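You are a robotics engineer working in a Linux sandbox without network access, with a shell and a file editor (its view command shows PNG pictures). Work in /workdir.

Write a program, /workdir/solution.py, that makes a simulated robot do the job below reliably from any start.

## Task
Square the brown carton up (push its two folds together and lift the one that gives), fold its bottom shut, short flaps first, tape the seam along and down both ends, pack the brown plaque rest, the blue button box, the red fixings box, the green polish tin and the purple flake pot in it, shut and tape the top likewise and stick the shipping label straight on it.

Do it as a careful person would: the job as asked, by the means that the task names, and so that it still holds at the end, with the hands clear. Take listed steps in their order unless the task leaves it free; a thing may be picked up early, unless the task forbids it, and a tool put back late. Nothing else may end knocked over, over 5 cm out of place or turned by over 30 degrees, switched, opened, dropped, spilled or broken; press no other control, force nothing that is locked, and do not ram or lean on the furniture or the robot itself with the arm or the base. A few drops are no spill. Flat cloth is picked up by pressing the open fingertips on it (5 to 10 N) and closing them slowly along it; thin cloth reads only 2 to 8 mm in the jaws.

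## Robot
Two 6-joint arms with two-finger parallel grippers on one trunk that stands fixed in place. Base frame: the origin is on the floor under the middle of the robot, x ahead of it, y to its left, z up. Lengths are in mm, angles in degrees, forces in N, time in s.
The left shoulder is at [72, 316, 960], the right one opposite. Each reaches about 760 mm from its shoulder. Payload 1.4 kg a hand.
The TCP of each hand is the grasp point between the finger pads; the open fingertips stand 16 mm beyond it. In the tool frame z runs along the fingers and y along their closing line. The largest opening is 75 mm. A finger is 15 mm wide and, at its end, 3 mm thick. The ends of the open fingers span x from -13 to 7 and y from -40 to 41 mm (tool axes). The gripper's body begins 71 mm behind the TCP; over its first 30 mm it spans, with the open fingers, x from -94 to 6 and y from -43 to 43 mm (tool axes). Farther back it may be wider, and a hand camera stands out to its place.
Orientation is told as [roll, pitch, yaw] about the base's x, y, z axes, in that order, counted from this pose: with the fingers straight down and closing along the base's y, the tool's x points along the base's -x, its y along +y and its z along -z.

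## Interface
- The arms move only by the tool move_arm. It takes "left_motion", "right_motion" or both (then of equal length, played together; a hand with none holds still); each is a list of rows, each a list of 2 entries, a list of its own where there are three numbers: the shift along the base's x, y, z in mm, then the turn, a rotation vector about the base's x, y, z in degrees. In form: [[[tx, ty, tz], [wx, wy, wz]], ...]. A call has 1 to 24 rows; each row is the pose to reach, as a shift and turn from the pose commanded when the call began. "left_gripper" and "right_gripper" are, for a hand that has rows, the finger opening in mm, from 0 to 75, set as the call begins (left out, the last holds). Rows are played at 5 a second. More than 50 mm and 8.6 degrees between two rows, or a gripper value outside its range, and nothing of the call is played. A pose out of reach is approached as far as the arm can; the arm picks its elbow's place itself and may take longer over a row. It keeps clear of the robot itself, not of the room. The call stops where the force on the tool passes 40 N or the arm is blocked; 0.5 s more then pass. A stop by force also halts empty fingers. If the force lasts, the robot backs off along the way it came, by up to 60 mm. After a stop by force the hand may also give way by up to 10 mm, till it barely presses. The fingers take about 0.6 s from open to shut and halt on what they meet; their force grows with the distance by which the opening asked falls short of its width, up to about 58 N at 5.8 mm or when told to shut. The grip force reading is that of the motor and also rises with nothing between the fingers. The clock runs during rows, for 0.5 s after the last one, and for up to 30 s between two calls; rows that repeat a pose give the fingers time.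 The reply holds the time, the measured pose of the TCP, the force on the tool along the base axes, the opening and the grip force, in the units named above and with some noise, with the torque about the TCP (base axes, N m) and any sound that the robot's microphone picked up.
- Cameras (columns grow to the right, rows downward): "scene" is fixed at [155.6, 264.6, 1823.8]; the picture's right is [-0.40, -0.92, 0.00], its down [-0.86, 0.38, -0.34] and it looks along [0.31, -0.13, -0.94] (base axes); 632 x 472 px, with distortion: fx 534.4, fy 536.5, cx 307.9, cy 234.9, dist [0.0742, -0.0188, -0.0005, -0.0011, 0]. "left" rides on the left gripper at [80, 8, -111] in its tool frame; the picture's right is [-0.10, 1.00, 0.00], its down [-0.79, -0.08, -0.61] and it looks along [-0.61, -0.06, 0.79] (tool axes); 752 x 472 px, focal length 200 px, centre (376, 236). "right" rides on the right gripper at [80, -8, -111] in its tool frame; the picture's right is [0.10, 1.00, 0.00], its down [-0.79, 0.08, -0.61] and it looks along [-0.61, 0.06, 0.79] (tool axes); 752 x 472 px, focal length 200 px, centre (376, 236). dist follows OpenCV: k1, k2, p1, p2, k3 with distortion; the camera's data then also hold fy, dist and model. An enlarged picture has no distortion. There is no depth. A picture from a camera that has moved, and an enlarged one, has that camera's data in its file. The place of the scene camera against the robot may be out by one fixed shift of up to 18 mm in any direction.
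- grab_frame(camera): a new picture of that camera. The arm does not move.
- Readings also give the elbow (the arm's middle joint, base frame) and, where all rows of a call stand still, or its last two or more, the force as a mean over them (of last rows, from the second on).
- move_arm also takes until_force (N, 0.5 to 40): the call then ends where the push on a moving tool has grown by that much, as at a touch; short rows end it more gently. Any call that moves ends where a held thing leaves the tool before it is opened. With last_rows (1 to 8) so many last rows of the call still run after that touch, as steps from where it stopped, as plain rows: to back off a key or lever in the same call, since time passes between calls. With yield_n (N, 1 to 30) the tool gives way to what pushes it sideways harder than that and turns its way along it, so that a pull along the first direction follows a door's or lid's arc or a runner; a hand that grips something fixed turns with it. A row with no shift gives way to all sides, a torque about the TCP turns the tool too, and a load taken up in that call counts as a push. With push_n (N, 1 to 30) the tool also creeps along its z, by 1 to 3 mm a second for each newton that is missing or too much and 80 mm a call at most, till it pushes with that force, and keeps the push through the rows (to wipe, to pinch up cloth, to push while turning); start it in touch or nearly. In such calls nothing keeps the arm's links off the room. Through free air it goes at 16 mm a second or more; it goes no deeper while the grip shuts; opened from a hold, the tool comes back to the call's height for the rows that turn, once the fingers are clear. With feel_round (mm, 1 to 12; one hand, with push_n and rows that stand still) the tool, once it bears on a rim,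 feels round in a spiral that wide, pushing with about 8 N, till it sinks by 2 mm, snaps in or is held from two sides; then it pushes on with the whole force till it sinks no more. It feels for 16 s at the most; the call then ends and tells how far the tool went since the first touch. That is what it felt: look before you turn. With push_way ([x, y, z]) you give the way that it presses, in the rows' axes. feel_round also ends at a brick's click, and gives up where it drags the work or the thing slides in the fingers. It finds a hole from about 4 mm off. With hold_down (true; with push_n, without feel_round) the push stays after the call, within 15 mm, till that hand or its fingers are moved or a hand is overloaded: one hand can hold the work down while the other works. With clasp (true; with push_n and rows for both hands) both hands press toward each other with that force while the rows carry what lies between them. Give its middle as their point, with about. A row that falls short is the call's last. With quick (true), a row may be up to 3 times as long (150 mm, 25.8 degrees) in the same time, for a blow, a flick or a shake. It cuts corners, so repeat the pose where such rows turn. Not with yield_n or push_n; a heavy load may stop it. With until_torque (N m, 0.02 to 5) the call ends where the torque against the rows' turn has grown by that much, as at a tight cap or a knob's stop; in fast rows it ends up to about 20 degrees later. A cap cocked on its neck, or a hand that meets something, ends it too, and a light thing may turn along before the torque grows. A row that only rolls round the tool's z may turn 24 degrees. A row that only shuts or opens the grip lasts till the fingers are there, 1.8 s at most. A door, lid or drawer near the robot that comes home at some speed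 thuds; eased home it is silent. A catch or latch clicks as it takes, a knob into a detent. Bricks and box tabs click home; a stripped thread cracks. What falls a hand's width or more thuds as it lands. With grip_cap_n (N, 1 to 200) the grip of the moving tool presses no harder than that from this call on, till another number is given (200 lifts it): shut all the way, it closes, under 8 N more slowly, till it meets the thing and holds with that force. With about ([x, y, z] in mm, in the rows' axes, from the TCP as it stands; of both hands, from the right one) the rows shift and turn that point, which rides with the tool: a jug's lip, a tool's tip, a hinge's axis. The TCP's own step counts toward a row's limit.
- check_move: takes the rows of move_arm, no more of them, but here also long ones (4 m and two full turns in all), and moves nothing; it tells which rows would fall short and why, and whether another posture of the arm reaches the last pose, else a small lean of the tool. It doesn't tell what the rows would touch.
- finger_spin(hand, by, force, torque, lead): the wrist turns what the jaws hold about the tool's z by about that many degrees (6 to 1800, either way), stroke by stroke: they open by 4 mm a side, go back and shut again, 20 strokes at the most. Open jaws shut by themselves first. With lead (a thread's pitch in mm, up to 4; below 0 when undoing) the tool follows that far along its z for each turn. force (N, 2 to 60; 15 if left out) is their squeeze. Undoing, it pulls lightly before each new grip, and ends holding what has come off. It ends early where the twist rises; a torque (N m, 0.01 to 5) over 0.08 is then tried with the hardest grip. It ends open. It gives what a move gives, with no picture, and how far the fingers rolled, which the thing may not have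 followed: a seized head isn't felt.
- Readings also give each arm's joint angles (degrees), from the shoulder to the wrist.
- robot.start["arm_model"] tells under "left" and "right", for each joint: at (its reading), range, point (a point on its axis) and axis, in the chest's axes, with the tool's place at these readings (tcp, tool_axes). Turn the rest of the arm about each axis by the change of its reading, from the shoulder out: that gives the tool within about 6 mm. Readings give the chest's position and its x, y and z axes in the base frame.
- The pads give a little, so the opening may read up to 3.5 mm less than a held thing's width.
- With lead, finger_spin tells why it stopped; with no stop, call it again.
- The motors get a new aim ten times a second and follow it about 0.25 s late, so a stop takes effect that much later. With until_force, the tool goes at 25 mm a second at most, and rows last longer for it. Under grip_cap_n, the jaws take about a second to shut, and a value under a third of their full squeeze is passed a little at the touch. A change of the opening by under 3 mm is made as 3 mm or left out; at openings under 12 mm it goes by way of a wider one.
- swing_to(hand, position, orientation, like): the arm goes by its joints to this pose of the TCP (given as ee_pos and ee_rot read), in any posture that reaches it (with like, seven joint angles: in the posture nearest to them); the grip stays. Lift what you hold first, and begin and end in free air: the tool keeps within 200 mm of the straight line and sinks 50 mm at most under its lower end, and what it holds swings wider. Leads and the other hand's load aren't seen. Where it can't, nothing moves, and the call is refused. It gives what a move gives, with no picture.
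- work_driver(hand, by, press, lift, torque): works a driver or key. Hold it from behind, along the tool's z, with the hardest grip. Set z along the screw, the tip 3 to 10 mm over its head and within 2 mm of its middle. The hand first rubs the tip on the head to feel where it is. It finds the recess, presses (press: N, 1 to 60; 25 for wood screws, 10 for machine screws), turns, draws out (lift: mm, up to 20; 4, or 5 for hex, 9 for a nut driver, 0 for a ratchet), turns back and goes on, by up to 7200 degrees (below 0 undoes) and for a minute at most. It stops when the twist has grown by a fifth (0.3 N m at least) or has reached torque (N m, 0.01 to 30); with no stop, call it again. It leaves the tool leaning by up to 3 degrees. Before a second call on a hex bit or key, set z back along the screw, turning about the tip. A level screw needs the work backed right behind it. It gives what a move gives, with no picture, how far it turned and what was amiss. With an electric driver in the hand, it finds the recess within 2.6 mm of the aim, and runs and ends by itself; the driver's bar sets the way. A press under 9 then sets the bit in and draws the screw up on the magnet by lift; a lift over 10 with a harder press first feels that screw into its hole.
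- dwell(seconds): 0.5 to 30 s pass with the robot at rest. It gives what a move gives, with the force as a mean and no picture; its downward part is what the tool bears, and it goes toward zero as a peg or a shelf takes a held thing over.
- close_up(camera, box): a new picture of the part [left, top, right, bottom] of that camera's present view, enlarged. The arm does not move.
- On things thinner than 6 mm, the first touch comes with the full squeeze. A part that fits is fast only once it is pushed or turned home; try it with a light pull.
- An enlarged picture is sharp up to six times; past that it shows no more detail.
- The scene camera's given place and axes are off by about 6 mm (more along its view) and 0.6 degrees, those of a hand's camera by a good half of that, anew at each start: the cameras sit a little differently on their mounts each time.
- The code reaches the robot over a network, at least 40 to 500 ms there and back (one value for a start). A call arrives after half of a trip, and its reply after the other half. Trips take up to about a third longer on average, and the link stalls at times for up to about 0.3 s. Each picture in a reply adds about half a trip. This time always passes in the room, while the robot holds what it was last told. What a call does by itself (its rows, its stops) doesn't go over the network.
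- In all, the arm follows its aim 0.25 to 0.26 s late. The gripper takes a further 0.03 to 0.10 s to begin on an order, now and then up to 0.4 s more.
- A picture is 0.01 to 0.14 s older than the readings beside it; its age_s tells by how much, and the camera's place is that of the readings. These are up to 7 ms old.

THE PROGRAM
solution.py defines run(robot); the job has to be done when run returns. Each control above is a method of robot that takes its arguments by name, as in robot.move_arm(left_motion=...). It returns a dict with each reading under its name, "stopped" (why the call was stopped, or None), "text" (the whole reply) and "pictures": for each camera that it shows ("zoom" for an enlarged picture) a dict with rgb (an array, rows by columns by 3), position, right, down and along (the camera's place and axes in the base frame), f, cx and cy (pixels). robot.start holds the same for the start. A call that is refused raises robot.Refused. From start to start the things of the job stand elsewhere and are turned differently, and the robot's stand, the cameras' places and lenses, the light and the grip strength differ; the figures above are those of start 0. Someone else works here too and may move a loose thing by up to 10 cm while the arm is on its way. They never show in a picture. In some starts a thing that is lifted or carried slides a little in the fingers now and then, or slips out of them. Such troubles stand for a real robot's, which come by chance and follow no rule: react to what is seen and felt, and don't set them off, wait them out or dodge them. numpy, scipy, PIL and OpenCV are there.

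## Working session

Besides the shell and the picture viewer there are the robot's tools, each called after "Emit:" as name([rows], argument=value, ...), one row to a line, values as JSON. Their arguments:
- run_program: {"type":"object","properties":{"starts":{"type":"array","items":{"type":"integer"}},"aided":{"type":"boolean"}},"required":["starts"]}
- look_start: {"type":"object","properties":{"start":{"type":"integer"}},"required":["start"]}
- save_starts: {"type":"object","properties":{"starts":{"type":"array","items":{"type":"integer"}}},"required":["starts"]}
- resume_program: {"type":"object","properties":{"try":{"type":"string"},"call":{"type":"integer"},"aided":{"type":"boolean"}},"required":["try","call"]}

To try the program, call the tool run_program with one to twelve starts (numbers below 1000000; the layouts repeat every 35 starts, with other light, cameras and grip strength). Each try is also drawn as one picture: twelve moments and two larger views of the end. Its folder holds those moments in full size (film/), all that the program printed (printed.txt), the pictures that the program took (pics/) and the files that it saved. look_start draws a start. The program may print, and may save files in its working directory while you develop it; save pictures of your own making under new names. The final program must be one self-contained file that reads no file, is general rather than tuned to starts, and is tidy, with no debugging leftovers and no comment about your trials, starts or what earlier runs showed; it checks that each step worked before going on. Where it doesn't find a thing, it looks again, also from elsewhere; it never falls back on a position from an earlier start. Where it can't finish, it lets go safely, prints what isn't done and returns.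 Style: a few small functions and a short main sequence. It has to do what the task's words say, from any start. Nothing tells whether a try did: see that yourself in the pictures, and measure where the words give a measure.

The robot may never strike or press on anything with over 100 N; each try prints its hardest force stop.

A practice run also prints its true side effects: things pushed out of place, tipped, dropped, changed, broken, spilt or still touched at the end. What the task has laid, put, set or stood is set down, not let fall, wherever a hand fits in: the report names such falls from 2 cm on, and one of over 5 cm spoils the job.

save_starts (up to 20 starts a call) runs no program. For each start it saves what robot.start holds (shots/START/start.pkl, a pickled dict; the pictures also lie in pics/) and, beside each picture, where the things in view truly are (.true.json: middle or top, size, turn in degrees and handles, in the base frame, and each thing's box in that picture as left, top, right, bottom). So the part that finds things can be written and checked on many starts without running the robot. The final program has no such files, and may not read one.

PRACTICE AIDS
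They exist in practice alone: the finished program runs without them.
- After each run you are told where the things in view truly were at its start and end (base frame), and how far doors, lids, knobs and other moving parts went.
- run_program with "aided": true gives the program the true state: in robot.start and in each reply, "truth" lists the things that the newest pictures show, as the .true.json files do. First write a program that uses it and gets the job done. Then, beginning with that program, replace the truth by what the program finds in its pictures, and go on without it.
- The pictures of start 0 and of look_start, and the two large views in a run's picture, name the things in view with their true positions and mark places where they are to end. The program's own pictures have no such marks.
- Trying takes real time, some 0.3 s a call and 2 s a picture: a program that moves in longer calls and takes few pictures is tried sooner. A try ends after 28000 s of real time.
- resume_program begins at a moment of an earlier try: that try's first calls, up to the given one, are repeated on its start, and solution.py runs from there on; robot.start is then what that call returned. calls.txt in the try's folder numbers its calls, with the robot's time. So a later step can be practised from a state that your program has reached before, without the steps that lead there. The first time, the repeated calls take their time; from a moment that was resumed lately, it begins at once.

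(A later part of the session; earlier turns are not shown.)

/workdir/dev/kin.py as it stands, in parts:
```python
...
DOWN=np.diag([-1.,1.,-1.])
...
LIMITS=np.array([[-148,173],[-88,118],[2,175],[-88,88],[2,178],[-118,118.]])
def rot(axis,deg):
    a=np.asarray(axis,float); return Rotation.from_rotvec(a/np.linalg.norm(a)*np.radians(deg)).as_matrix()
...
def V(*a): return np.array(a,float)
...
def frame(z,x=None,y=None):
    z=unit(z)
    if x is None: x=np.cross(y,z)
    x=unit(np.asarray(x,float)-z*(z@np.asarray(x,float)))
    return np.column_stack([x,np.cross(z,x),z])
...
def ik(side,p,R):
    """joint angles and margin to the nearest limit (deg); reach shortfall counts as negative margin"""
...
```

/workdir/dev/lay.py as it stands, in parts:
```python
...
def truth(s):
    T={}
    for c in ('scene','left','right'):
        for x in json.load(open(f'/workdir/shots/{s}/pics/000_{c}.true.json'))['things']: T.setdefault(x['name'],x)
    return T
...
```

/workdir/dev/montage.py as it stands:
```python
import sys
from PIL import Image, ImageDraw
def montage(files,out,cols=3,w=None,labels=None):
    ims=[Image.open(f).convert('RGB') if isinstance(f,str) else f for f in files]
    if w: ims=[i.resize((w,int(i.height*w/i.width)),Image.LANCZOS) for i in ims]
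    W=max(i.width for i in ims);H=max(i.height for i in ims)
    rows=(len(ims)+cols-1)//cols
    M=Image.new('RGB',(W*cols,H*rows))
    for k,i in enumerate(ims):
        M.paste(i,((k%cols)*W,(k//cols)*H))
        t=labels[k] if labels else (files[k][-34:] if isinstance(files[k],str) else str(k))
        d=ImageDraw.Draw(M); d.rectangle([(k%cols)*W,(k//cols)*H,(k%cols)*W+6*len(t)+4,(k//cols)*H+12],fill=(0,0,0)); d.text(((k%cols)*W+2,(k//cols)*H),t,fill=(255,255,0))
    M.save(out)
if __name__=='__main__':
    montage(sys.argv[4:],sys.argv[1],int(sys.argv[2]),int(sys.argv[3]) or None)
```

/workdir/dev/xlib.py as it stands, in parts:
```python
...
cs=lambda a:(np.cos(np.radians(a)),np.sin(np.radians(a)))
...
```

```bash
cd /workdir && cat dev/vis.py dev/sh.py dev/ba.py dev/c6.py dev/lay.py; for r in 020 021 022; do echo "#### $r"; cat runs/${r}_start29/solution.py; done; cat runs/005_start29/solution.py
```

```text
import numpy as np, cv2, pickle, glob
from kin import *
def cam_R(c):
    R=np.column_stack([c['right'],c['down'],c['along']]); u,_,vt=np.linalg.svd(R); return u@vt
def project(c,P,R=None,t=None):
    R=cam_R(c) if R is None else R; t=c['position'] if t is None else t
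    d=(np.asarray(P,float)-t)@R; z=np.maximum(d[...,2],1e-3); x=d[...,0]/z; y=d[...,1]/z
    if 'dist' in c:
        k1,k2,p1,p2,k3=c['dist']; r=np.minimum(x*x+y*y,1.5); g=1+k1*r+k2*r*r+k3*r**3
        x,y=x*g+2*p1*x*y+p2*(r+2*x*x),y*g+p1*(r+2*y*y)+2*p2*x*y
    return np.stack([c['cx']+c['f']*x,c['cy']+c.get('fy',c['f'])*y],-1)
def normalized(c,uv):
    K=np.array([[c['f'],0,c['cx']],[0,c.get('fy',c['f']),c['cy']],[0,0,1.]])
    n=cv2.undistortPoints(np.asarray(uv,float).reshape(-1,1,2),K,np.array(c.get('dist',np.zeros(5)),float)).reshape(-1,2)
    return np.c_[n,np.ones(len(n))]
def ortho(c,z,x=(100,900),y=(-700,700),res=1.,R=None,t=None):
    xs=np.arange(x[1],x[0],-res); ys=np.arange(y[1],y[0],-res)
    P=np.stack(np.broadcast_arrays(xs[:,None],ys[None,:],z),-1)
    uv=project(c,P,R,t).astype(np.float32)-.5
    return cv2.remap(c['rgb'],uv[...,0],uv[...,1],cv2.INTER_LINEAR),uv+.5
def load(run,pat='*'): return [pickle.load(open(f,'rb')) for f in sorted(glob.glob(f'/workdir/runs/{run}/pk/{pat}.pkl'))]
import sys,glob,os,pickle
sys.path.insert(0,'/workdir/dev')
from montage import *
# usage: sh.py [run|-] cols width [pattern...]
run=sys.argv[1]
if run=='-': run=os.path.basename(sorted(glob.glob('/workdir/runs/*'))[-1])
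fs=sorted(set(f for p in (sys.argv[4:] or ['*']) for f in glob.glob(f'/workdir/runs/{run}/pk/{p}.pkl')))
montage([Image.fromarray(pickle.load(open(f,'rb'))['rgb']) for f in fs],'/workdir/view/m1.png',int(sys.argv[2]),int(sys.argv[3]) or None,[os.path.basename(f)[:-4] for f in fs])
import sys; sys.path.insert(0,'/workdir/dev')
from vis import *
from scipy.sparse.csgraph import connected_components
from scipy.sparse import coo_matrix
sift=cv2.SIFT_create(contrastThreshold=0.015,edgeThreshold=8)
def handmask(Ps,h):
    g=np.array([cv2.cvtColor(p['rgb'],cv2.COLOR_RGB2GRAY) for p in Ps if p['cam']==h and p['f']<250]).astype(float)
    return cv2.dilate((np.percentile(g,85,0)<135).astype(np.uint8),np.ones((13,13)))==0
def feats(c,mask):
    out=[]
    for k,(o,u,v,W,H) in enumerate(((V(800,650,757),-Y,-X,1300,620),(V(870,400,1050),-Y,-unit([.53,0,1]),900,420))):
        P=o+np.arange(W)[None,:,None]*u+np.arange(H)[:,None,None]*v
        uv=project(c,P).astype(np.float32)-.5
        g=cv2.remap(cv2.cvtColor(c['rgb'],cv2.COLOR_RGB2GRAY),uv[...,0],uv[...,1],cv2.INTER_CUBIC)
        m=cv2.remap(mask.astype(np.uint8),uv[...,0],uv[...,1],cv2.INTER_NEAREST)
        J=np.stack([np.gradient(uv,axis=0),np.gradient(uv,axis=1)],-1); det=abs(np.linalg.det(J)); fro=np.sqrt((J**2).sum((-1,-2)))
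        m=cv2.erode(m&(det/(fro+1e-9)>.2),np.ones((15,15)))
        kp=sift.detect(g,m); kp=list({(round(p.pt[0]),round(p.pt[1])):p for p in kp if 2.5<p.size<16}.values())
        for p in kp: p.angle=0
        if not kp: out.append((np.zeros((0,2)),None,np.zeros((0,3)))); continue
        kp,de=sift.compute(g,kp); pt=np.array([p.pt for p in kp])-.25
        d=(o+pt[:,:1]*u+pt[:,1:]*v-c['position'])@cam_R(c)
        out.append((pt,de,d/np.linalg.norm(d,axis=1,keepdims=True)))
    return out
def tracks(Ps):
    M={h:handmask(Ps,h) for h in SIGN}; M['scene']=np.ones((472,632),bool)
    F=[feats(p,M[p['cam']]) for p in Ps]; view=[];ray=[];off={}
    for i,f in enumerate(F):
        for k in range(2): off[i,k]=len(view); view+=[i]*len(f[k][0]); ray+=list(f[k][2])
    E=[]
    for i in range(len(F)):
        for j in range(i):
            for k in range(2):
                a,b=F[i][k],F[j][k]
                if len(a[0])<3 or len(b[0])<3: continue
                D=np.sqrt(np.maximum((a[1]**2).sum(1)[:,None]+(b[1]**2).sum(1)-2*a[1]@b[1].T,0)); D[np.linalg.norm(a[0][:,None]-b[0],axis=2)>110]=1e4
                n=D.argmin(1); s=np.sort(D,1); ok=(s[:,0]<.6*s[:,1])&(s[:,0]<200)&(D.argmin(0)[n]==np.arange(len(n)))
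                ia=np.nonzero(ok)[0]; d=a[0][ia]-b[0][n[ia]]
                good=((np.linalg.norm(d[:,None]-d,axis=2)<1.5+.08*np.linalg.norm(a[0][ia][:,None]-a[0][ia],axis=2))&(np.linalg.norm(a[0][ia][:,None]-a[0][ia],axis=2)<90)).sum(1)>=3
                E+=[(off[i,k]+x,off[j,k]+n[x]) for x in ia[good]]
    E=np.array(E); N=len(view); _,lab=connected_components(coo_matrix((np.ones(len(E)),E.T),(N,N)),directed=False)
    keep=np.bincount(lab)[lab]>=3
    return np.array(view)[keep],np.unique(lab[keep],return_inverse=True)[1],np.array(ray)[keep]
def skew(v):
    o=np.zeros(v.shape[:-1]); return np.stack([np.stack([o,-v[...,2],v[...,1]],-1),np.stack([v[...,2],o,-v[...,0]],-1),np.stack([-v[...,1],v[...,0],o],-1)],-2)
def solve(poses,sig,view,tr,ray,x=None,scales=(30,15,8,4,4,2,2,2,2,2),noise=1.0):
    """residual in mrad"""
    x=np.zeros(len(sig)) if x is None else x.copy(); nt=tr.max()+1; w=np.ones(len(view)); dist=np.full(len(view),400.)
    for sc in scales:
        T,R=poses(x); nv=len(T); Jx=np.zeros((nv,6,len(x)))
        for k in range(len(x)):
            if sig[k]<1e-5: continue
            e=x.copy(); e[k]+=1e-2; T1,R1=poses(e); A=R1@R.transpose(0,2,1); Jx[:,:3,k]=(T1-T)*100; Jx[:,3:,k]=np.stack([A[:,2,1]-A[:,1,2],A[:,0,2]-A[:,2,0],A[:,1,0]-A[:,0,1]],1)*50
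        d=np.einsum('nij,nj->ni',R[view],ray); Pm=np.eye(3)-d[:,:,None]*d[:,None,:]
        for _ in range(3):
            W=w*(1000/dist/noise)**2; A=np.zeros((nt,3,3)); b=np.zeros((nt,3)); np.add.at(A,tr,Pm*W[:,None,None]); np.add.at(b,tr,np.einsum('nij,nj->ni',Pm,T[view])*W[:,None])
            A+=np.eye(3)*1e-6; P=np.linalg.solve(A,b[...,None])[...,0]; v=P[tr]-T[view]; dist=np.maximum(np.linalg.norm(v,axis=1),100); u=v/dist[:,None]; r=(u-d)*dist[:,None]; e=np.linalg.norm(r,axis=1)*1000/dist; w=1/(1+(e/sc)**2)**2
        Pm=np.eye(3)-u[:,:,None]*u[:,None,:]; W=w*(1000/dist/noise)**2; A=np.zeros((nt,3,3))+np.eye(3)*1e-6; np.add.at(A,tr,Pm*W[:,None,None])
        Jc=np.concatenate([-Pm,skew(d)*dist[:,None,None]],2)
        U=np.zeros((nv,6,6)); g=np.zeros((nv,6)); np.add.at(U,view,np.einsum('nij,nik,n->njk',Jc,Jc,W)); np.add.at(g,view,np.einsum('nij,ni,n->nj',Jc,r,W))
        B=np.zeros((nt,nv,3,6)); np.add.at(B,(tr,view),Pm@Jc*W[:,None,None]); B=B.transpose(0,2,1,3).reshape(nt,3,-1); gp=np.zeros((nt,3)); np.add.at(gp,tr,np.einsum('nij,nj,n->ni',Pm,r,W))
        AB=np.linalg.solve(A,B); S=-B.reshape(nt*3,-1).T@AB.reshape(nt*3,-1)
        for i in range(nv): S[6*i:6*i+6,6*i:6*i+6]+=U[i]
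        g=g.ravel()-AB.reshape(nt*3,-1).T@gp.ravel(); J=Jx.reshape(nv*6,-1); H=J.T@S@J+np.diag(1/sig**2)
        x-=np.linalg.solve(H,J.T@g+x/sig**2)
    return x,e,P,np.sqrt(np.diag(np.linalg.inv(H)))
if __name__=='__main__':
    for run in sys.argv[1:]:
        t=tracks(load(run)); pickle.dump(t,open(f'/workdir/runs/{run}/tracks.pkl','wb')); print(run,len(t[0]),t[1].max(),np.bincount(t[0]))
from ba import *
np.set_printoptions(precision=2)
for run in sys.argv[1:]:
    Ps=load(run); view,tr,ray=pickle.load(open(f'/workdir/runs/{run}/tracks.pkl','rb'))
    for p in Ps:
        p['R']=cam_R(p); p['c']=None
        if p['cam']!='scene':
            h=p['cam']; p['q']=six(p['read'][h+'_joint angles']); p['q']+=sag(h,p['q']); p['fk']=np.array(p['read'][h+'_ee_pos']),from_rpy(p['read'][h+'_ee_rot'])
    def poses(x):
        T=[];R=[]
        for i,p in enumerate(Ps):
            h=p['cam']
            if h=='scene': T.append(p['position']+x[24:27]); R.append(rotv(x[27:30])@p['R']); continue
            y=x[:12] if h=='left' else x[12:24]; key=np.r_[y,x[30+6*i:36+6*i]].tobytes()
            if p['c']!=key:
                p0,R0=p['fk']; p1,R1=fk(h,p['q']+y[:6]+x[30+6*i:36+6*i]); p1=p1+R1@y[9:12]; dR=R1@rotv(y[6:9])@R0.T; p['c']=key; p['v']=p1+dR@(p['position']-p0),dR@p['R']
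            T.append(p['v'][0]); R.append(p['v'][1])
        return np.array(T),np.array(R)
    x,er,P,sd=solve(poses,np.array(([2,.3,.3,3,3,3]+[.3]*3+[3]*3)*2+[15]*3+[1]*3+[.1]*6*len(Ps)),view,tr,ray,scales=(40,20,10,10,5,5,3,3,3,2,2,2))
    print(run,'med %.2f'%np.median(er),'\n L',x[:12],'\n R',x[12:24],'\n S',x[24:30])
    T={t['name']:t for p in Ps for t in p['truth']}; TT,RR=poses(x); A=[];B=[]
    for n,h in (('shipping label','right'),('green polish tin','left')):
        t=T[n]; c=np.array(t['centre'])+[0,0,t['size'][2]/2]
        I=[i for i,p in enumerate(Ps) if p['cam']==h and 40<project(p,c)[1]<190 and 40<project(p,c)[0]<710]; M=np.zeros((3,3)); b=np.zeros(3)
        for i in I:
            o=ortho(Ps[i],c[2],(c[0]-90,c[0]+90),(c[1]-60,c[1]+60),.5,RR[i],TT[i])[0].astype(int)
            m=o[...,2]>.7*o[140:220,100:140,2].max() if h=='right' else o[...,1]>o[...,0]+8
            cs=max(cv2.findContours(cv2.morphologyEx(m.astype(np.uint8),cv2.MORPH_OPEN,np.ones((3,3))),0,1)[0],key=cv2.contourArea)
            if h=='right':
                mm=np.zeros(m.shape,np.uint8); cv2.drawContours(mm,[cs],0,1,-1); cs=max(cv2.findContours(cv2.morphologyEx(mm,cv2.MORPH_OPEN,np.ones((31,31))),0,1)[0],key=cv2.contourArea)
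            (u,v),sz,a=cv2.minAreaRect(cs); q=c+[90-v/2,60-u/2,0]
            if abs(max(sz)/2-max(t['size']))>(3 if h=='right' else 8): continue
            d=unit(q-TT[i]); Pm=np.eye(3)-np.outer(d,d); M+=Pm; b+=Pm@q
        q=np.linalg.solve(M,b); print(n,q-c,np.trace(M)/2); A.append(q);B.append(c)
    A=np.array(A);B=np.array(B); ang=lambda d:np.degrees(np.arctan2(d[1],d[0])); yaw=ang(B[1]-B[0])-ang(A[1]-A[0]); t=B.mean(0)-rot(Z,yaw)@A.mean(0); t[2]=B[0,2]-A[0,2]; print(yaw,t)
    pickle.dump(dict(x=x[:30],yaw=yaw,t=t),open(f'/workdir/dev/cal_{run.split("start")[1]}.pkl','wb'))
import json,pickle,numpy as np
def truth(s):
    T={}
    for c in ('scene','left','right'):
        for x in json.load(open(f'/workdir/shots/{s}/pics/000_{c}.true.json'))['things']: T.setdefault(x['name'],x)
    return T
def start(s): return pickle.load(open(f'/workdir/shots/{s}/start.pkl','rb'))
if __name__=='__main__':
  names=set()
  for s in range(35):
    T=truth(s); d=start(s); names|=set(T)
    def f(n):
        x=T.get(n)
        if not x: return '      -        '
        c=x.get('centre',x.get('top')); return '%4d %4d %3d %4d'%(c[0],c[1],c[2],x['yaw'])
    p=d['pictures']['scene']
    print('%2d'%s,'C',f('brown carton inside'),'|G',f('red tape gun'),'|L',f('shipping label'),'|tin',f('green polish tin'),'|cam',p['position'].round().astype(int),int(p['f']))
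  print(names)
#### 020
import sys; sys.path.insert(0,'/workdir/dev')
from xlib import *
def run(robot):
    b=Bot(robot,29); b.grab('scene')
    c=V(428,80,740); Rc=rot(Z,5); ex,ey=Rc[:,0],Rc[:,1]
    see=lambda l='': carton(b.look(c-ey*60+Z*70,200,l))
    RL=lambda t: Rc@rot(X,-t)@DOWN; RR=lambda t: Rc@rot(X,t)@DOWN; I=np.interp
    A=c+122*ey; D=c-120*ey; C=c-295*ey
    b.move(left=tip(A+12*ey+Z*80,RL(28)),right=tip(C-10*ey+Z*100,RR(0)),lg=0,rg=0)
    b.move(left=[tip(A+12*ey+Z*8,RL(28)),tip(A+2*ey+Z*1,RL(28))],right=[tip(C-10*ey,RR(0)),tip(C-2*ey-Z,RR(0))],step=20); b.show()
    def both(a,F,sh=0):
        u=-ey*cs(a)[0]+Z*cs(a)[1]; n=-ey*cs(a)[1]-Z*cs(a)[0]; Cn=D+170*u-sh*ey; d=unit(A-sh*ey-Cn)
        k=I(a,[30,90],[0,1]); t=Cn+(1-k)*(-5*ey-6*Z)+k*(6*n-16*u+3*Z)
        return push('left',tip(A-sh*ey+Z*I(a,[40,70,130],[0,10,14])+ey*I(a,[70,130],[0,14]),RL(I(a,[70,130],[28,68]))),-F*ey*(d@ey)),push('right',tip(t,RR(I(a,[20,90,160],[0,15,5]))),F*d)
    def go(L,**k):
        P=[both(*x) for x in L]; b.move(left=[p[0] for p in P],right=[p[1] for p in P],**k); b.show(); return see()
    go([(2,8),(5,16),(6,26),(8,26)],step=12)
    go([(12,22),(20,14),(30,9),(45,6),(60,5),(75,4)],step=20)
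    go([(80,4,80),(90,4,165)],step=25)
    go([(a,4,165) for a in (100,110,120,130)],step=20); b.mark('130')
    c=c-165*ey; D=c-120*ey; see=lambda l='': carton(b.look(c+ey*60+Z*70,200,l))
    def over(a,r,F):
        u=-ey*cs(a)[0]+Z*cs(a)[1]; n=-ey*cs(a)[1]-Z*cs(a)[0]; return push('right',tip(D+r*u+3*Z+5*n,RR(I(a,[20,90,160],[0,15,5]))),-F*Z)
    b.move(right=over(130,148,4)); b.show(); see()
    b.move(left=[b.rel('left',40*ey+10*Z),b.rel('left',100*ey+30*Z),b.rel('left',180*ey+80*Z)],right=[over(134,146,4),over(138,144,4),over(142,143,4)],step=20); b.show(); see()
    b.move(right=[over(a,143,4) for a in (150,158)],step=10); b.show('right'); see()
    b.move(right=[over(a,143,0) for a in (150,140,130)],step=20); b.show('right'); see()
    b.move(right=[over(a,150,0) for a in (120,110,100,90,80)]); b.show('right'); T=see(); b.mark('over')
    for n,t in T.items():
        if 'wall' in n or 'flap' in n: print(n,t['centre'],t['pivot'])
#### 021
import sys; sys.path.insert(0,'/workdir/dev')
from xlib import *
def run(robot):
    b=Bot(robot,29); b.resume('020_start29',7)
    c=V(428,82,740); Rc=rot(Z,5); ex,ey=Rc[:,0],Rc[:,1]
    see=lambda l='': carton(b.look(c-ey*90+Z*70,200,l))
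    RL=lambda t: Rc@rot(X,-t)@DOWN; RR=lambda t: Rc@rot(X,t)@DOWN; I=np.interp
    A=c+122*ey; D=c-120*ey
    U=lambda a: -ey*cs(a)[0]+Z*cs(a)[1]
    def stop(a,F,sh): return push('left',tip(A-sh*ey+Z*I(a,[40,70],[2,10])+ey*I(a,[70,110],[0,8]),RL(I(a,[70,110],[28,50]))),-F*ey)
    def lift(a,F):
        n=-ey*cs(a)[1]-Z*cs(a)[0]; Cn=D+170*U(a); k=I(a,[30,90],[0,1]); t=Cn+(1-k)*(-5*ey-6*Z)+k*(6*n-16*U(a)+3*Z)
        return push('right',tip(t,RR(I(a,[20,90],[0,15]))),F*unit(A-Cn))
    def vee(a,H,N,sh=0,off=0):
        x=I(a,[60,90,110],[42,31,24]); return push('right',tip(D+170*U(a)+7*Z+(x-sh)*ey+off*(Z-ey),RR(I(a,[110,150],[30,0])),(0,20,16)),H*ey-N*Z)
    b.move(left=[stop(a,1,0) for a in (60,45,30,20)],right=[lift(a,0) for a in (60,45,30,20)]); b.show(); T=see(); a0=T['right wall']['now']
    b.move(right=[b.rel('right',-20*ey),vee(a0,0,0,0,60)],rg=0); b.move(right=vee(a0,0,0,0,30),rg=40); b.move(right=vee(a0,0,0)); b.show(); see(); b.mark('vee')
    L=[(45,0),(60,0),(75,0),(82,80),(90,165),(100,165),(110,165)]
    b.move(left=[stop(a,3,s) for a,s in L],right=[vee(a,3,I(a,[90,110],[3,10]),s) for a,s in L],step=25); b.show(); see()
    b.move(left=[b.rel('left',40*ey+20*Z),b.rel('left',100*ey+50*Z),b.rel('left',200*ey+120*Z)],right=vee(115,0,8,165)); b.show(); see()
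    b.move(right=[vee(a,0,4,165) for a in (125,135,145,152,158)],step=15); b.show('right'); see()
    b.move(right=[vee(a,0,1,165) for a in (145,135,125,115,105)]+[vee(95,0,0,165,8),vee(90,0,0,165,40)],step=25); b.show('right'); T=see(); b.mark('over')
    for n,t in T.items():
        if 'wall' in n or 'flap' in n: print(n,t['centre'],t['pivot'])
#### 022
import sys; sys.path.insert(0,'/workdir/dev')
from xlib import *
def run(robot):
    b=Bot(robot,29); b.resume('021_start29',13)
    c=V(428,82,740); Rc=rot(Z,5); ex,ey=Rc[:,0],Rc[:,1]
    see=lambda l='': carton(b.look(c-ey*90+Z*70,200,l))
    RL=lambda t: Rc@rot(X,-t)@DOWN; RR=lambda t: Rc@rot(X,t)@DOWN; I=np.interp
    A=c+122*ey; D=c-120*ey
    U=lambda a: -ey*cs(a)[0]+Z*cs(a)[1]
    def stop(a,F,sh): return push('left',tip(A-sh*ey+Z*I(a,[45,75],[2,30])+ey*I(a,[45,75,110],[0,-5,13]),RL(I(a,[70,110],[28,50]))),-F*ey)
    def lift(a,F):
        n=-ey*cs(a)[1]-Z*cs(a)[0]; Cn=D+170*U(a); k=I(a,[30,90],[0,1]); t=Cn+(1-k)*(-5*ey-6*Z)+k*(6*n-16*U(a)+3*Z)
        return push('right',tip(t,RR(I(a,[20,90],[0,15]))),F*unit(A-Cn))
    def vee(a,H,N,sh=0,off=0):
        x=I(a,[60,90,110],[42,31,24]); return push('right',tip(D+170*U(a)+7*Z+(x-sh)*ey+off*(Z-ey),RR(I(a,[110,150],[30,0])),(0,20,16)),H*ey-N*Z)
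    L=[(45,0),(60,0),(75,0),(82,80),(90,155),(100,155),(110,155)]
    b.move(left=[stop(a,3,s) for a,s in L],right=[vee(a,3,I(a,[90,110],[3,10]),s) for a,s in L],step=25); b.show(); see()
    b.move(left=[b.rel('left',40*ey+20*Z),b.rel('left',100*ey+50*Z),b.rel('left',200*ey+120*Z)],right=vee(115,0,8,155)); b.show(); see()
    b.move(right=[vee(a,0,4,155) for a in (125,135,145,152,158)],step=15); b.show('right'); see()
    b.move(right=[vee(a,0,1,155) for a in (145,135,125,115,105)]+[vee(95,0,0,155,8),vee(90,0,0,155,40)],step=25); b.show('right'); T=see(); b.mark('over')
    for n,t in T.items():
        if 'wall' in n or 'flap' in n: print(n,t['centre'],t['pivot'])
import sys; sys.path.insert(0,'/workdir/dev')
from xlib import *
def run(robot):
    b=Bot(robot); t0=time.time(); print('begin',t0)
    park={h:fk(h,V(-70,-20,100,70,90,0)) for h in SIGN}
    for h in SIGN: b.swing(h,*park[h])
    b.grab('scene')
    for p in ([450,0,750],[500,400,750],[450,-380,750]): b.look(p,230)
    rng=np.random.default_rng(1)
    for h in SIGN:
        n=0
        while n<24:
            p=V(rng.uniform(280,500),SIGN[h]*rng.uniform(-50,420),rng.uniform(900,1010))
            R=rotv([rng.uniform(-45,45),rng.uniform(-35,35),0])@rot(Z,rng.uniform(-120,120))@DOWN
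            q,m=ik(h,p,R)
            cam=p+R@V(80,0,-111); al=R@V(-.61,0,.79)
            if m<6 or al[2]>-.6 or cam[2]<930 or cam[0]<230: continue
            hit=cam+al*(745-cam[2])/al[2]
            if not(330<hit[0]<600 and abs(hit[1])<450): continue
            try: b.swing(h,p,R)
            except robot.Refused as e: print(e); continue
            b.call('dwell',seconds=0.5)
            b.show(h); b.grab(h); n+=1
        b.swing(h,*park[h])
    print('end',time.time(),time.time()-t0)
```

View /workdir/start0/pics/000_scene.png

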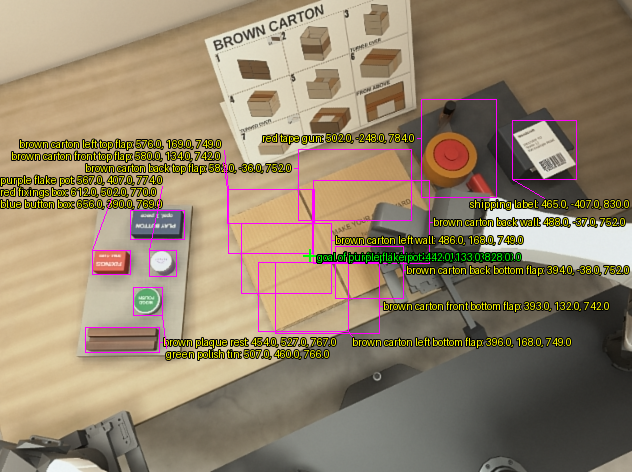

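```bash
cd /workdir && ls view runs/024_start29 runs/024_start29/film
```

```text
runs/024_start29:
calls.txt
film
film.png
log.txt
pics
pk
printed.txt
solution.py
state.pkl

runs/024_start29/film:
00_18s.png
01_23s.png
02_49s.png
03_64s.png
04_70s.png
05_79s.png
06_95s.png
07_115s.png
08_130s.png
09_137s.png
10_172s.png
11_172s.png

view:
m1.png
m2.png
```

View /workdir/runs/024_start29/film.png

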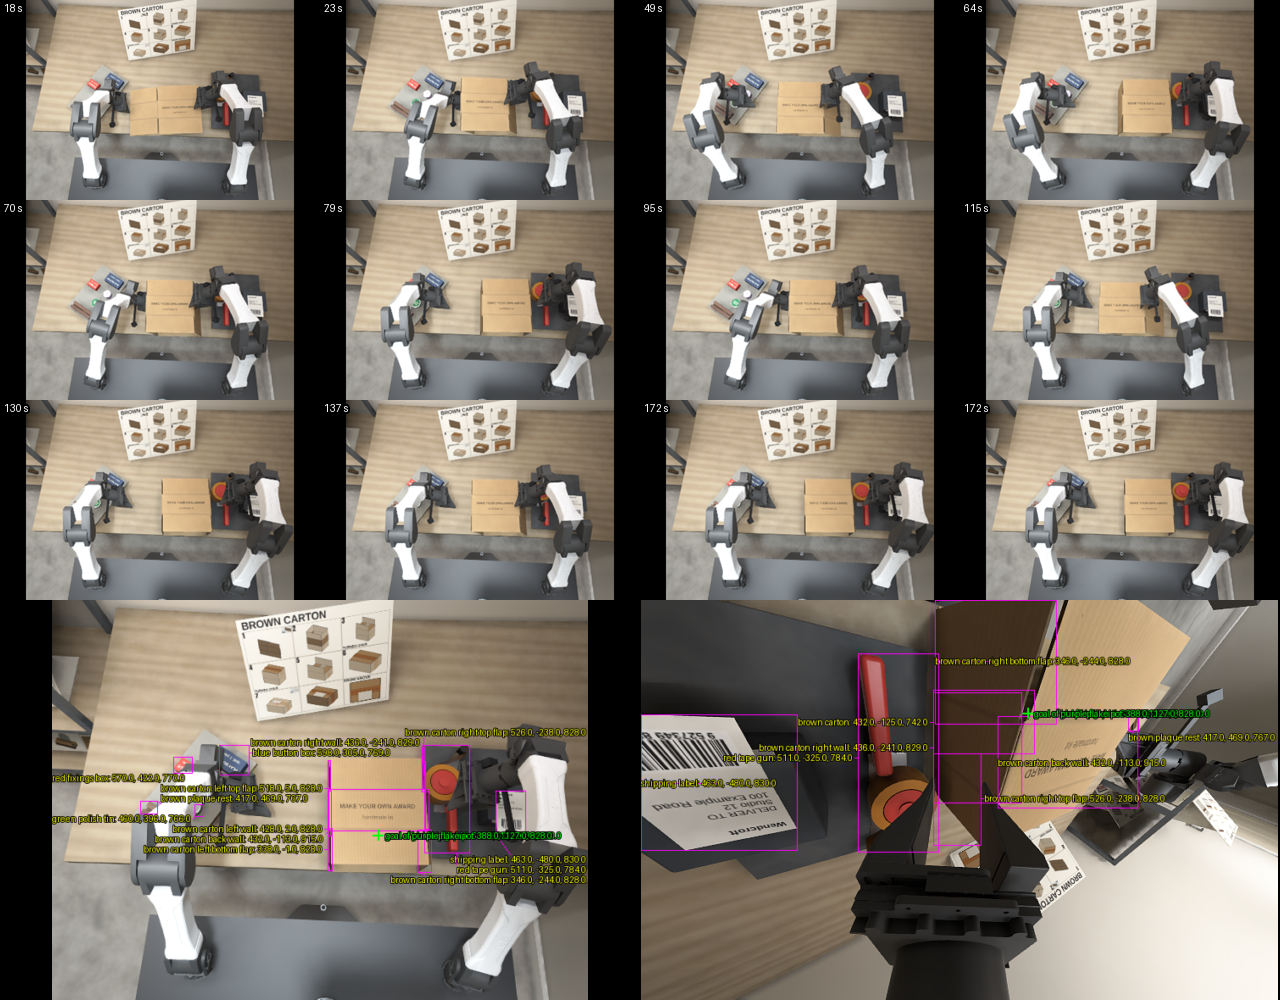

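```bash
cd /workdir && cat runs/024_start29/log.txt | tail -12; tail -5 runs/024_start29/calls.txt; cd dev; python -c "
from lay import *
import pprint
T=truth(29)
for n,t in T.items(): print(t)
"
```

```text
135 10 15
   42 r p [ 426.3 -100.6  873.9] e [-2.1  3.6 15.6] er [2.9 0.8 0.1] F [ 3.  -5.4 23.6] w 40.0
 carton [432.0, -101.0, 742.0] yaw -88.0 tilt 0 |bbf=0 bw=45 lbf=0 ltf=0 lw=135 rbf=0 rtf=0 rw=135
 carton [434.0, -112.0, 742.0] yaw -88.0 tilt 0 |bw=86 lbf=0 ltf=0 lw=94 rbf=0 rtf=0 rw=94
 carton [434.0, -112.0, 742.0] yaw -88.0 tilt 0 |bw=86 lbf=0 ltf=0 lw=94 rbf=0 rtf=0 rw=94
 carton [434.0, -114.0, 742.0] yaw -88.0 tilt 0 |bbf=0 btf=0 bw=67 lbf=0 lw=112 rbf=0 rtf=0 rw=112
  NOTE 52 ['stopped in row 7 (right hand): the force on the tool passed its limit at 45 N (the readings are from after the stop); the commanded pose is now the measured one']
135 20 15
   53 r p [ 425.5 -123.2  877.5] e [-0.6 -0.2  0.8] er [-0.   0.1 -0. ] F [ 0.5 -0.6  4.6] w 40.0
 carton [431.0, -123.0, 742.0] yaw -88.0 tilt 0 |bbf=0 bw=45 lbf=0 ltf=0 lw=135 rbf=0 rtf=0 rw=135
 carton [432.0, -125.0, 742.0] yaw -88.0 tilt 0 |bw=86 lbf=0 ltf=0 lw=94 rbf=0 rtf=0 rw=94
 carton [432.0, -125.0, 742.0] yaw -88.0 tilt 0 |bw=86 lbf=0 ltf=0 lw=94 rbf=0 rtf=0 rw=94
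54 156.8 s close_up
55 160.8 s move_arm
56 161.1 s close_up
57 172.0 s dwell
58 172.2 s close_up
{'name': 'brown carton', 'centre': [428.0, 80.0, 742.0], 'size': [240.0, 101.0, 4.0], 'yaw': -85.0, 'tilt': 0, 'foot_top_z': [740.0, 743.0]}
{'name': 'brown plaque rest', 'centre': [417.0, 469.0, 767.0], 'size': [130.0, 42.0, 24.0], 'yaw': 58.0, 'tilt': 0, 'foot_top_z': [755.0, 779.0], 'box': [103, 237, 160, 283]}
{'name': 'brown carton inside', 'top': [383.0, 76.0, 828.0], 'size': [228.0, 158.0], 'yaw': -85.0}
{'name': 'blue button box', 'centre': [598.0, 305.0, 769.0], 'size': [100.0, 56.0, 28.0], 'yaw': 58.0, 'tilt': 0, 'foot_top_z': [755.0, 783.0], 'box': [185, 171, 232, 213]}
{'name': 'red fixings box', 'centre': [570.0, 422.0, 770.0], 'size': [62.0, 42.0, 30.0], 'yaw': 58.0, 'tilt': 0, 'foot_top_z': [755.0, 785.0], 'box': [143, 185, 177, 216]}
{'name': 'green polish tin', 'centre': [460.0, 396.0, 766.0], 'size': [54.0, 54.0, 22.0], 'yaw': 58.0, 'tilt': 0, 'foot_top_z': [755.0, 777.0], 'box': [153, 232, 178, 255]}
{'name': 'purple flake pot', 'centre': [512.0, 334.0, 774.0], 'size': [44.0, 44.0, 38.0], 'yaw': 58.0, 'tilt': 0, 'foot_top_z': [755.0, 793.0], 'box': [182, 212, 203, 234]}
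{'name': 'shipping label', 'centre': [463.0, -480.0, 830.0], 'size': [76.0, 114.0, 0.0], 'yaw': -92.0, 'tilt': 0, 'foot_top_z': [829.0, 831.0], 'box': [522, 225, 558, 254]}
{'name': 'label feeder', 'centre': [489.0, -481.0, 792.0], 'size': [120.0, 118.0, 75.0], 'yaw': -92.0, 'tilt': 0, 'foot_top_z': [755.0, 830.0], 'box': [500, 214, 568, 267]}
{'name': 'packing board', 'centre': [510.0, -410.0, 747.0], 'size': [280.0, 340.0, 15.0], 'yaw': -92.0, 'tilt': 0, 'foot_top_z': [740.0, 755.0], 'box': [436, 170, 552, 312]}
{'name': 'red tape gun', 'centre': [511.0, -325.0, 784.0], 'size': [307.0, 125.0, 58.0], 'yaw': -2.0, 'tilt': 0, 'foot_top_z': [755.0, 813.0], 'handles': [[417.0, -339.0, 784.0]], 'box': [434, 171, 492, 298]}
{'name': 'brown carton right bottom flap', 'centre': [357.0, -133.0, 745.0], 'handles': [[320.0, -109.0, 744.0]], 'moves': 'turns', 'axis': [-0.09, 1.0, -0.03], 'pivot': [400.0, -129.0, 745.0], 'now': -0.0, 'shut_open': [90.0, 0.0]}
{'name': 'brown carton back bottom flap', 'centre': [350.0, -98.0, 752.0], 'handles': [[319.0, -140.0, 752.0]], 'moves': 'turns', 'axis': [0.09, -1.0, 0.0], 'pivot': [393.0, -94.0, 752.0], 'now': 0.0, 'shut_open': [90.0, 0.0], 'box': [317, 277, 418, 319]}
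{'name': 'brown carton right wall', 'centre': [447.0, -125.0, 745.0], 'moves': 'turns', 'axis': [-1.0, -0.09, 0.0], 'pivot': [439.0, -40.0, 743.0], 'now': 2.0, 'shut_open': [90.0, 0.0]}
{'name': 'brown carton back wall', 'centre': [444.0, -89.0, 752.0], 'moves': 'turns', 'axis': [-1.0, -0.09, 0.0], 'pivot': [455.0, -209.0, 750.0], 'now': 178.0, 'shut_open': [90.0, 0.0], 'box': [313, 236, 415, 283]}
{'name': 'order board', 'centre': [522.0, 392.0, 747.0], 'size': [200.0, 320.0, 15.0], 'yaw': 58.0, 'tilt': 0, 'foot_top_z': [740.0, 755.0], 'box': [97, 152, 242, 298]}
```

```bash
cd /workdir && cat >> dev/xlib.py <<'EOF'
ROLLER=V(142,-47,0)
def gun_grip(phi,gx=-70): return V(gx,-18,0),rot(Y,-phi)@DOWN
def gun_R(t,d):
    """gun axes for travel t on a level face, into-surface angle d"""
    x=-Z*cs(d)[0]+t*cs(d)[1]; return frame(np.cross(Z,t),x=x)
def gun_pose(grip,roller,t,d):
    G=gun_R(t,d); return roller+G@(grip[0]-ROLLER),G@grip[1]
EOF
cd dev; cat > t5.py <<'EOF'
from xlib import *
G=gun_R(Y,-45); print(G, np.degrees(np.arctan2(*(G.T@-Z)[1::-1])), np.degrees(np.arctan2(*(G.T@Y)[1::-1])))
def marg(q): return min((q-LIMITS[:,0]).min(),(LIMITS[:,1]-q).min(),q[2]-40)
for top in (933,855):
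 for phi in (0,20,35,50):
  print('top',top,'phi',phi)
  for a in (0,30,60,75,90,105):
    t=V(-cs(a)[1],cs(a)[0],0); out=[]
    for cx,cy in ((400,-60),(400,40),(460,-60),(460,40),(520,-60),(520,40)):
        c=V(cx,cy,top); m=[]
        for s,z,d in ((-136,-50,5),(-136,12,5),(0,12,0),(136,12,-55),(136,-55,-55),(136,-55,-35)):
            q,_=ik('right',*gun_pose(gun_grip(phi),c+s*t+z*Z,t,d)); m.append(marg(q))
        out.append('%4d@%d'%(min(m),np.argmin(m)))
    print('  a',a,*out)
EOF
python t5.py
```

```text
[[ 0.   0.  -1. ]
 [-0.7 -0.7  0. ]
 [-0.7  0.7  0. ]] -45.0 -135.0
top 933 phi 0
  a 0  -62@2  -62@2  -62@2  -62@2  -62@2  -62@2
  a 30  -62@2  -62@2  -62@2  -62@2  -62@2  -62@2
  a 60  -62@2  -62@2  -62@2  -62@2  -62@2  -62@2
  a 75  -62@2  -62@2  -62@2  -62@2  -62@2  -62@2
  a 90  -62@2  -62@2  -62@2  -62@2  -62@2  -62@2
  a 105  -91@1  -62@2  -94@2  -62@2  -92@2  -62@2
top 933 phi 20
  a 0  -50@0  -40@0  -57@3  -44@0  -59@5  -61@3
  a 30  -61@2  -61@0  -60@2  -61@0  -59@2  -60@0
  a 60  -43@2  -51@2  -41@2  -49@2  -40@2  -48@2
  a 75  -27@2  -41@2  -26@1  -38@2  -26@0  -36@2
  a 90  -26@0  -26@0  -26@0  -26@0  -26@0  -26@0
  a 105  -26@1  -26@0  -32@2  -26@0  -32@2  -26@0
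top 933 phi 35
  a 0  -48@0  -42@3  -50@0  -38@0  -52@0  -42@0
  a 30  -60@2  -59@0  -60@3  -58@3  -57@2  -61@5
  a 60  -46@5  -48@5  -37@5  -42@2  -31@5  -39@2
  a 75  -32@5  -35@5  -26@0  -28@5  -26@0  -26@0
  a 90  -26@0  -26@0  -26@0  -26@0  -26@0  -26@0
  a 105  -30@2  -26@0  -29@2  -26@0  -27@2  -26@0
top 933 phi 50
  a 0  -50@3  -49@3  -50@0  -45@3  -52@0  -40@3
  a 30  -60@2  -56@0  -59@2  -54@2  -56@2  -58@2
  a 60  -61@5  -60@5  -51@3  -53@5  -39@5  -45@5
  a 75  -55@3  -46@3  -32@3  -36@5  -26@0  -28@5
  a 90  -37@3  -27@5  -26@0  -26@0  -26@0  -26@0
  a 105  -30@2  -26@0  -28@2  -26@0  -26@0  -26@0
top 855 phi 0
  a 0  -62@2  -62@2  -62@2  -62@2  -62@2  -62@2
  a 30  -62@2  -62@2  -62@2  -62@2  -62@2  -62@2
  a 60  -62@2  -62@2  -62@2  -62@2  -62@2  -62@2
  a 75  -62@2  -62@2  -62@2  -62@2  -62@2  -62@2
  a 90  -93@4  -62@2  -62@2  -62@2  -62@2  -62@2
  a 105  -84@1  -62@2  -86@2  -62@2  -85@2  -62@2
top 855 phi 20
  a 0  -50@0  -40@0  -57@3  -44@0  -59@5  -61@3
  a 30  -61@2  -61@0  -60@2  -61@0  -59@2  -60@0
  a 60  -43@2  -51@2  -41@2  -49@2  -40@2  -48@2
  a 75  -27@2  -41@2  -25@2  -38@2  -26@0  -36@2
  a 90  -26@1  -26@1  -26@0  -26@0  -26@0  -26@0
  a 105  -26@0  -26@0  -26@0  -26@0  -26@0  -26@0
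top 855 phi 35
  a 0  -48@0  -36@3  -50@0  -38@0  -52@0  -42@0
  a 30  -60@2  -59@0  -60@3  -58@3  -57@2  -61@5
  a 60  -46@5  -48@5  -37@5  -42@2  -31@5  -39@2
  a 75  -32@5  -35@5  -26@0  -28@5  -26@0  -26@0
  a 90  -26@0  -26@0  -26@0  -26@0  -26@0  -26@0
  a 105  -26@0  -26@0  -26@0  -26@0  -26@0  -26@0
top 855 phi 50
  a 0  -48@0  -44@3  -50@0  -40@3  -52@0  -39@0
  a 30  -60@2  -56@0  -59@2  -54@2  -56@2  -58@2
  a 60  -61@5  -60@5  -51@3  -53@5  -39@5  -45@5
  a 75  -55@3  -46@3  -32@3  -36@5  -26@0  -28@5
  a 90  -37@3  -27@5  -26@0  -26@0  -26@0  -26@0
  a 105  -26@0  -26@0  -26@0  -26@0  -26@0  -26@0
```

```bash
cd /workdir/dev; cat > t5.py <<'EOF'
from xlib import *
def marg(q): return min((q-LIMITS[:,0]).min(),(LIMITS[:,1]-q).min(),q[2]-40)
for phi in (20,35,50):
  for a in (0,30,60,90,120):
    t=V(-cs(a)[1],cs(a)[0],0)
    for c in (V(520,0,765),V(420,0,765)):
      print(phi,a,c,[int(marg(ik('right',*gun_pose(gun_grip(phi),c,t,d))[0])) for d in range(-90,61,15)])
EOF
python t5.py; grep -l "gun\|511" ../runs/*/solution.py; ls ../runs/01[0-3]*/pk
```

```text
20 0 [520.   0. 765.] [-26, -12, -36, -50, -61, -53, -44, -34, -24, -13, -6]
20 0 [420.   0. 765.] [-63, -57, -55, -51, -46, -41, -35, -28, -20, -10, -32]
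20 30 [520.   0. 765.] [9, 7, -10, -26, -39, -50, -61, -50, -38, -25, -9]
20 30 [420.   0. 765.] [1, 3, -16, -32, -44, -55, -58, -48, -37, -24, -9]
20 60 [520.   0. 765.] [-21, -8, -1, -14, -25, -35, -45, -55, -58, -45, -29]
20 60 [420.   0. 765.] [-31, -18, -4, -17, -28, -39, -48, -57, -56, -44, -27]
20 90 [520.   0. 765.] [-34, -15, 10, 2, -2, -6, -9, -26, -26, -26, -26]
20 90 [420.   0. 765.] [-58, -42, -11, -1, -8, -12, -16, -17, -17, -26, -26]
20 120 [520.   0. 765.] [-23, 4, 8, 12, -2, -26, -30, -35, -41, -46, -52]
20 120 [420.   0. 765.] [0, 3, 7, 12, 15, 9, -26, -32, -38, -44, -49]
35 0 [520.   0. 765.] [-64, -26, -31, -37, -38, -37, -34, -30, -23, -15, -3]
35 0 [420.   0. 765.] [-64, -41, -26, -14, -20, -23, -23, -22, -18, -12, -17]
35 30 [520.   0. 765.] [15, -7, -27, -40, -48, -55, -61, -55, -48, -38, -24]
35 30 [420.   0. 765.] [3, -31, -46, -53, -58, -60, -56, -51, -45, -37, -24]
35 60 [520.   0. 765.] [-19, 1, -5, -16, -25, -31, -36, -39, -42, -44, -44]
35 60 [420.   0. 765.] [-26, -1, -12, -23, -31, -36, -40, -43, -45, -46, -46]
35 90 [520.   0. 765.] [-43, -18, 11, 6, 2, 1, 1, -26, -26, -26, -34]
35 90 [420.   0. 765.] [-65, -46, 0, 0, -2, -4, -3, -1, -26, -26, -31]
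35 120 [520.   0. 765.] [-24, 11, 17, 22, 27, -26, -26, -27, -35, -42, -49]
35 120 [420.   0. 765.] [-51, 10, 18, 24, 28, 24, -24, -26, -33, -41, -48]
50 0 [520.   0. 765.] [-65, -44, -26, -26, -26, -26, -28, -29, -26, -21, -12]
50 0 [420.   0. 765.] [-64, -50, -36, -26, -8, -14, -18, -21, -21, -18, -11]
50 30 [520.   0. 765.] [-1, -58, -59, -60, -60, -61, -61, -60, -59, -57, -52]
50 30 [420.   0. 765.] [-61, -20, -36, -45, -50, -53, -55, -56, -56, -56, -54]
50 60 [520.   0. 765.] [-13, 1, -14, -23, -28, -30, -30, -29, -26, -26, -26]
50 60 [420.   0. 765.] [-17, -14, -29, -35, -37, -37, -35, -33, -29, -22, -26]
50 90 [520.   0. 765.] [-48, -18, 10, 5, 3, 3, -10, -26, -26, -28, -40]
50 90 [420.   0. 765.] [-65, -38, 2, -1, -3, -2, 0, 0, -26, -27, -38]
50 120 [520.   0. 765.] [-35, 12, 31, 37, 41, -26, -26, -26, -32, -40, -48]
50 120 [420.   0. 765.] [-66, -19, 13, 34, 40, 28, -26, -26, -32, -40, -47]
../runs/010_start29/pk:
025_scene.pkl
027_scene.pkl
029_scene.pkl
031_scene.pkl
033_scene.pkl

../runs/011_start7/pk:
001_scene.pkl
004_top.pkl
007_roll.pkl
010_handle.pkl
013_blade.pkl
014_side.pkl
018_label.pkl

../runs/012_start7/pk:
001_scene.pkl
004_a.pkl
005_az1.pkl
006_az2.pkl
007_az3.pkl
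010_b.pkl
011_bz.pkl
014_c.pkl
015_cz.pkl

../runs/013_start7/pk:
001_scene.pkl
004_c0.pkl
007_b0.pkl
008_sb.pkl
010_b1.pkl
013_c1.pkl
015_c2.pkl
```

```bash
cd /workdir; python dev/sh.py 012_start7 2 750 '005*' '006*' '007*' '011*' '015*' '014*'
```

```text
(no output)
```

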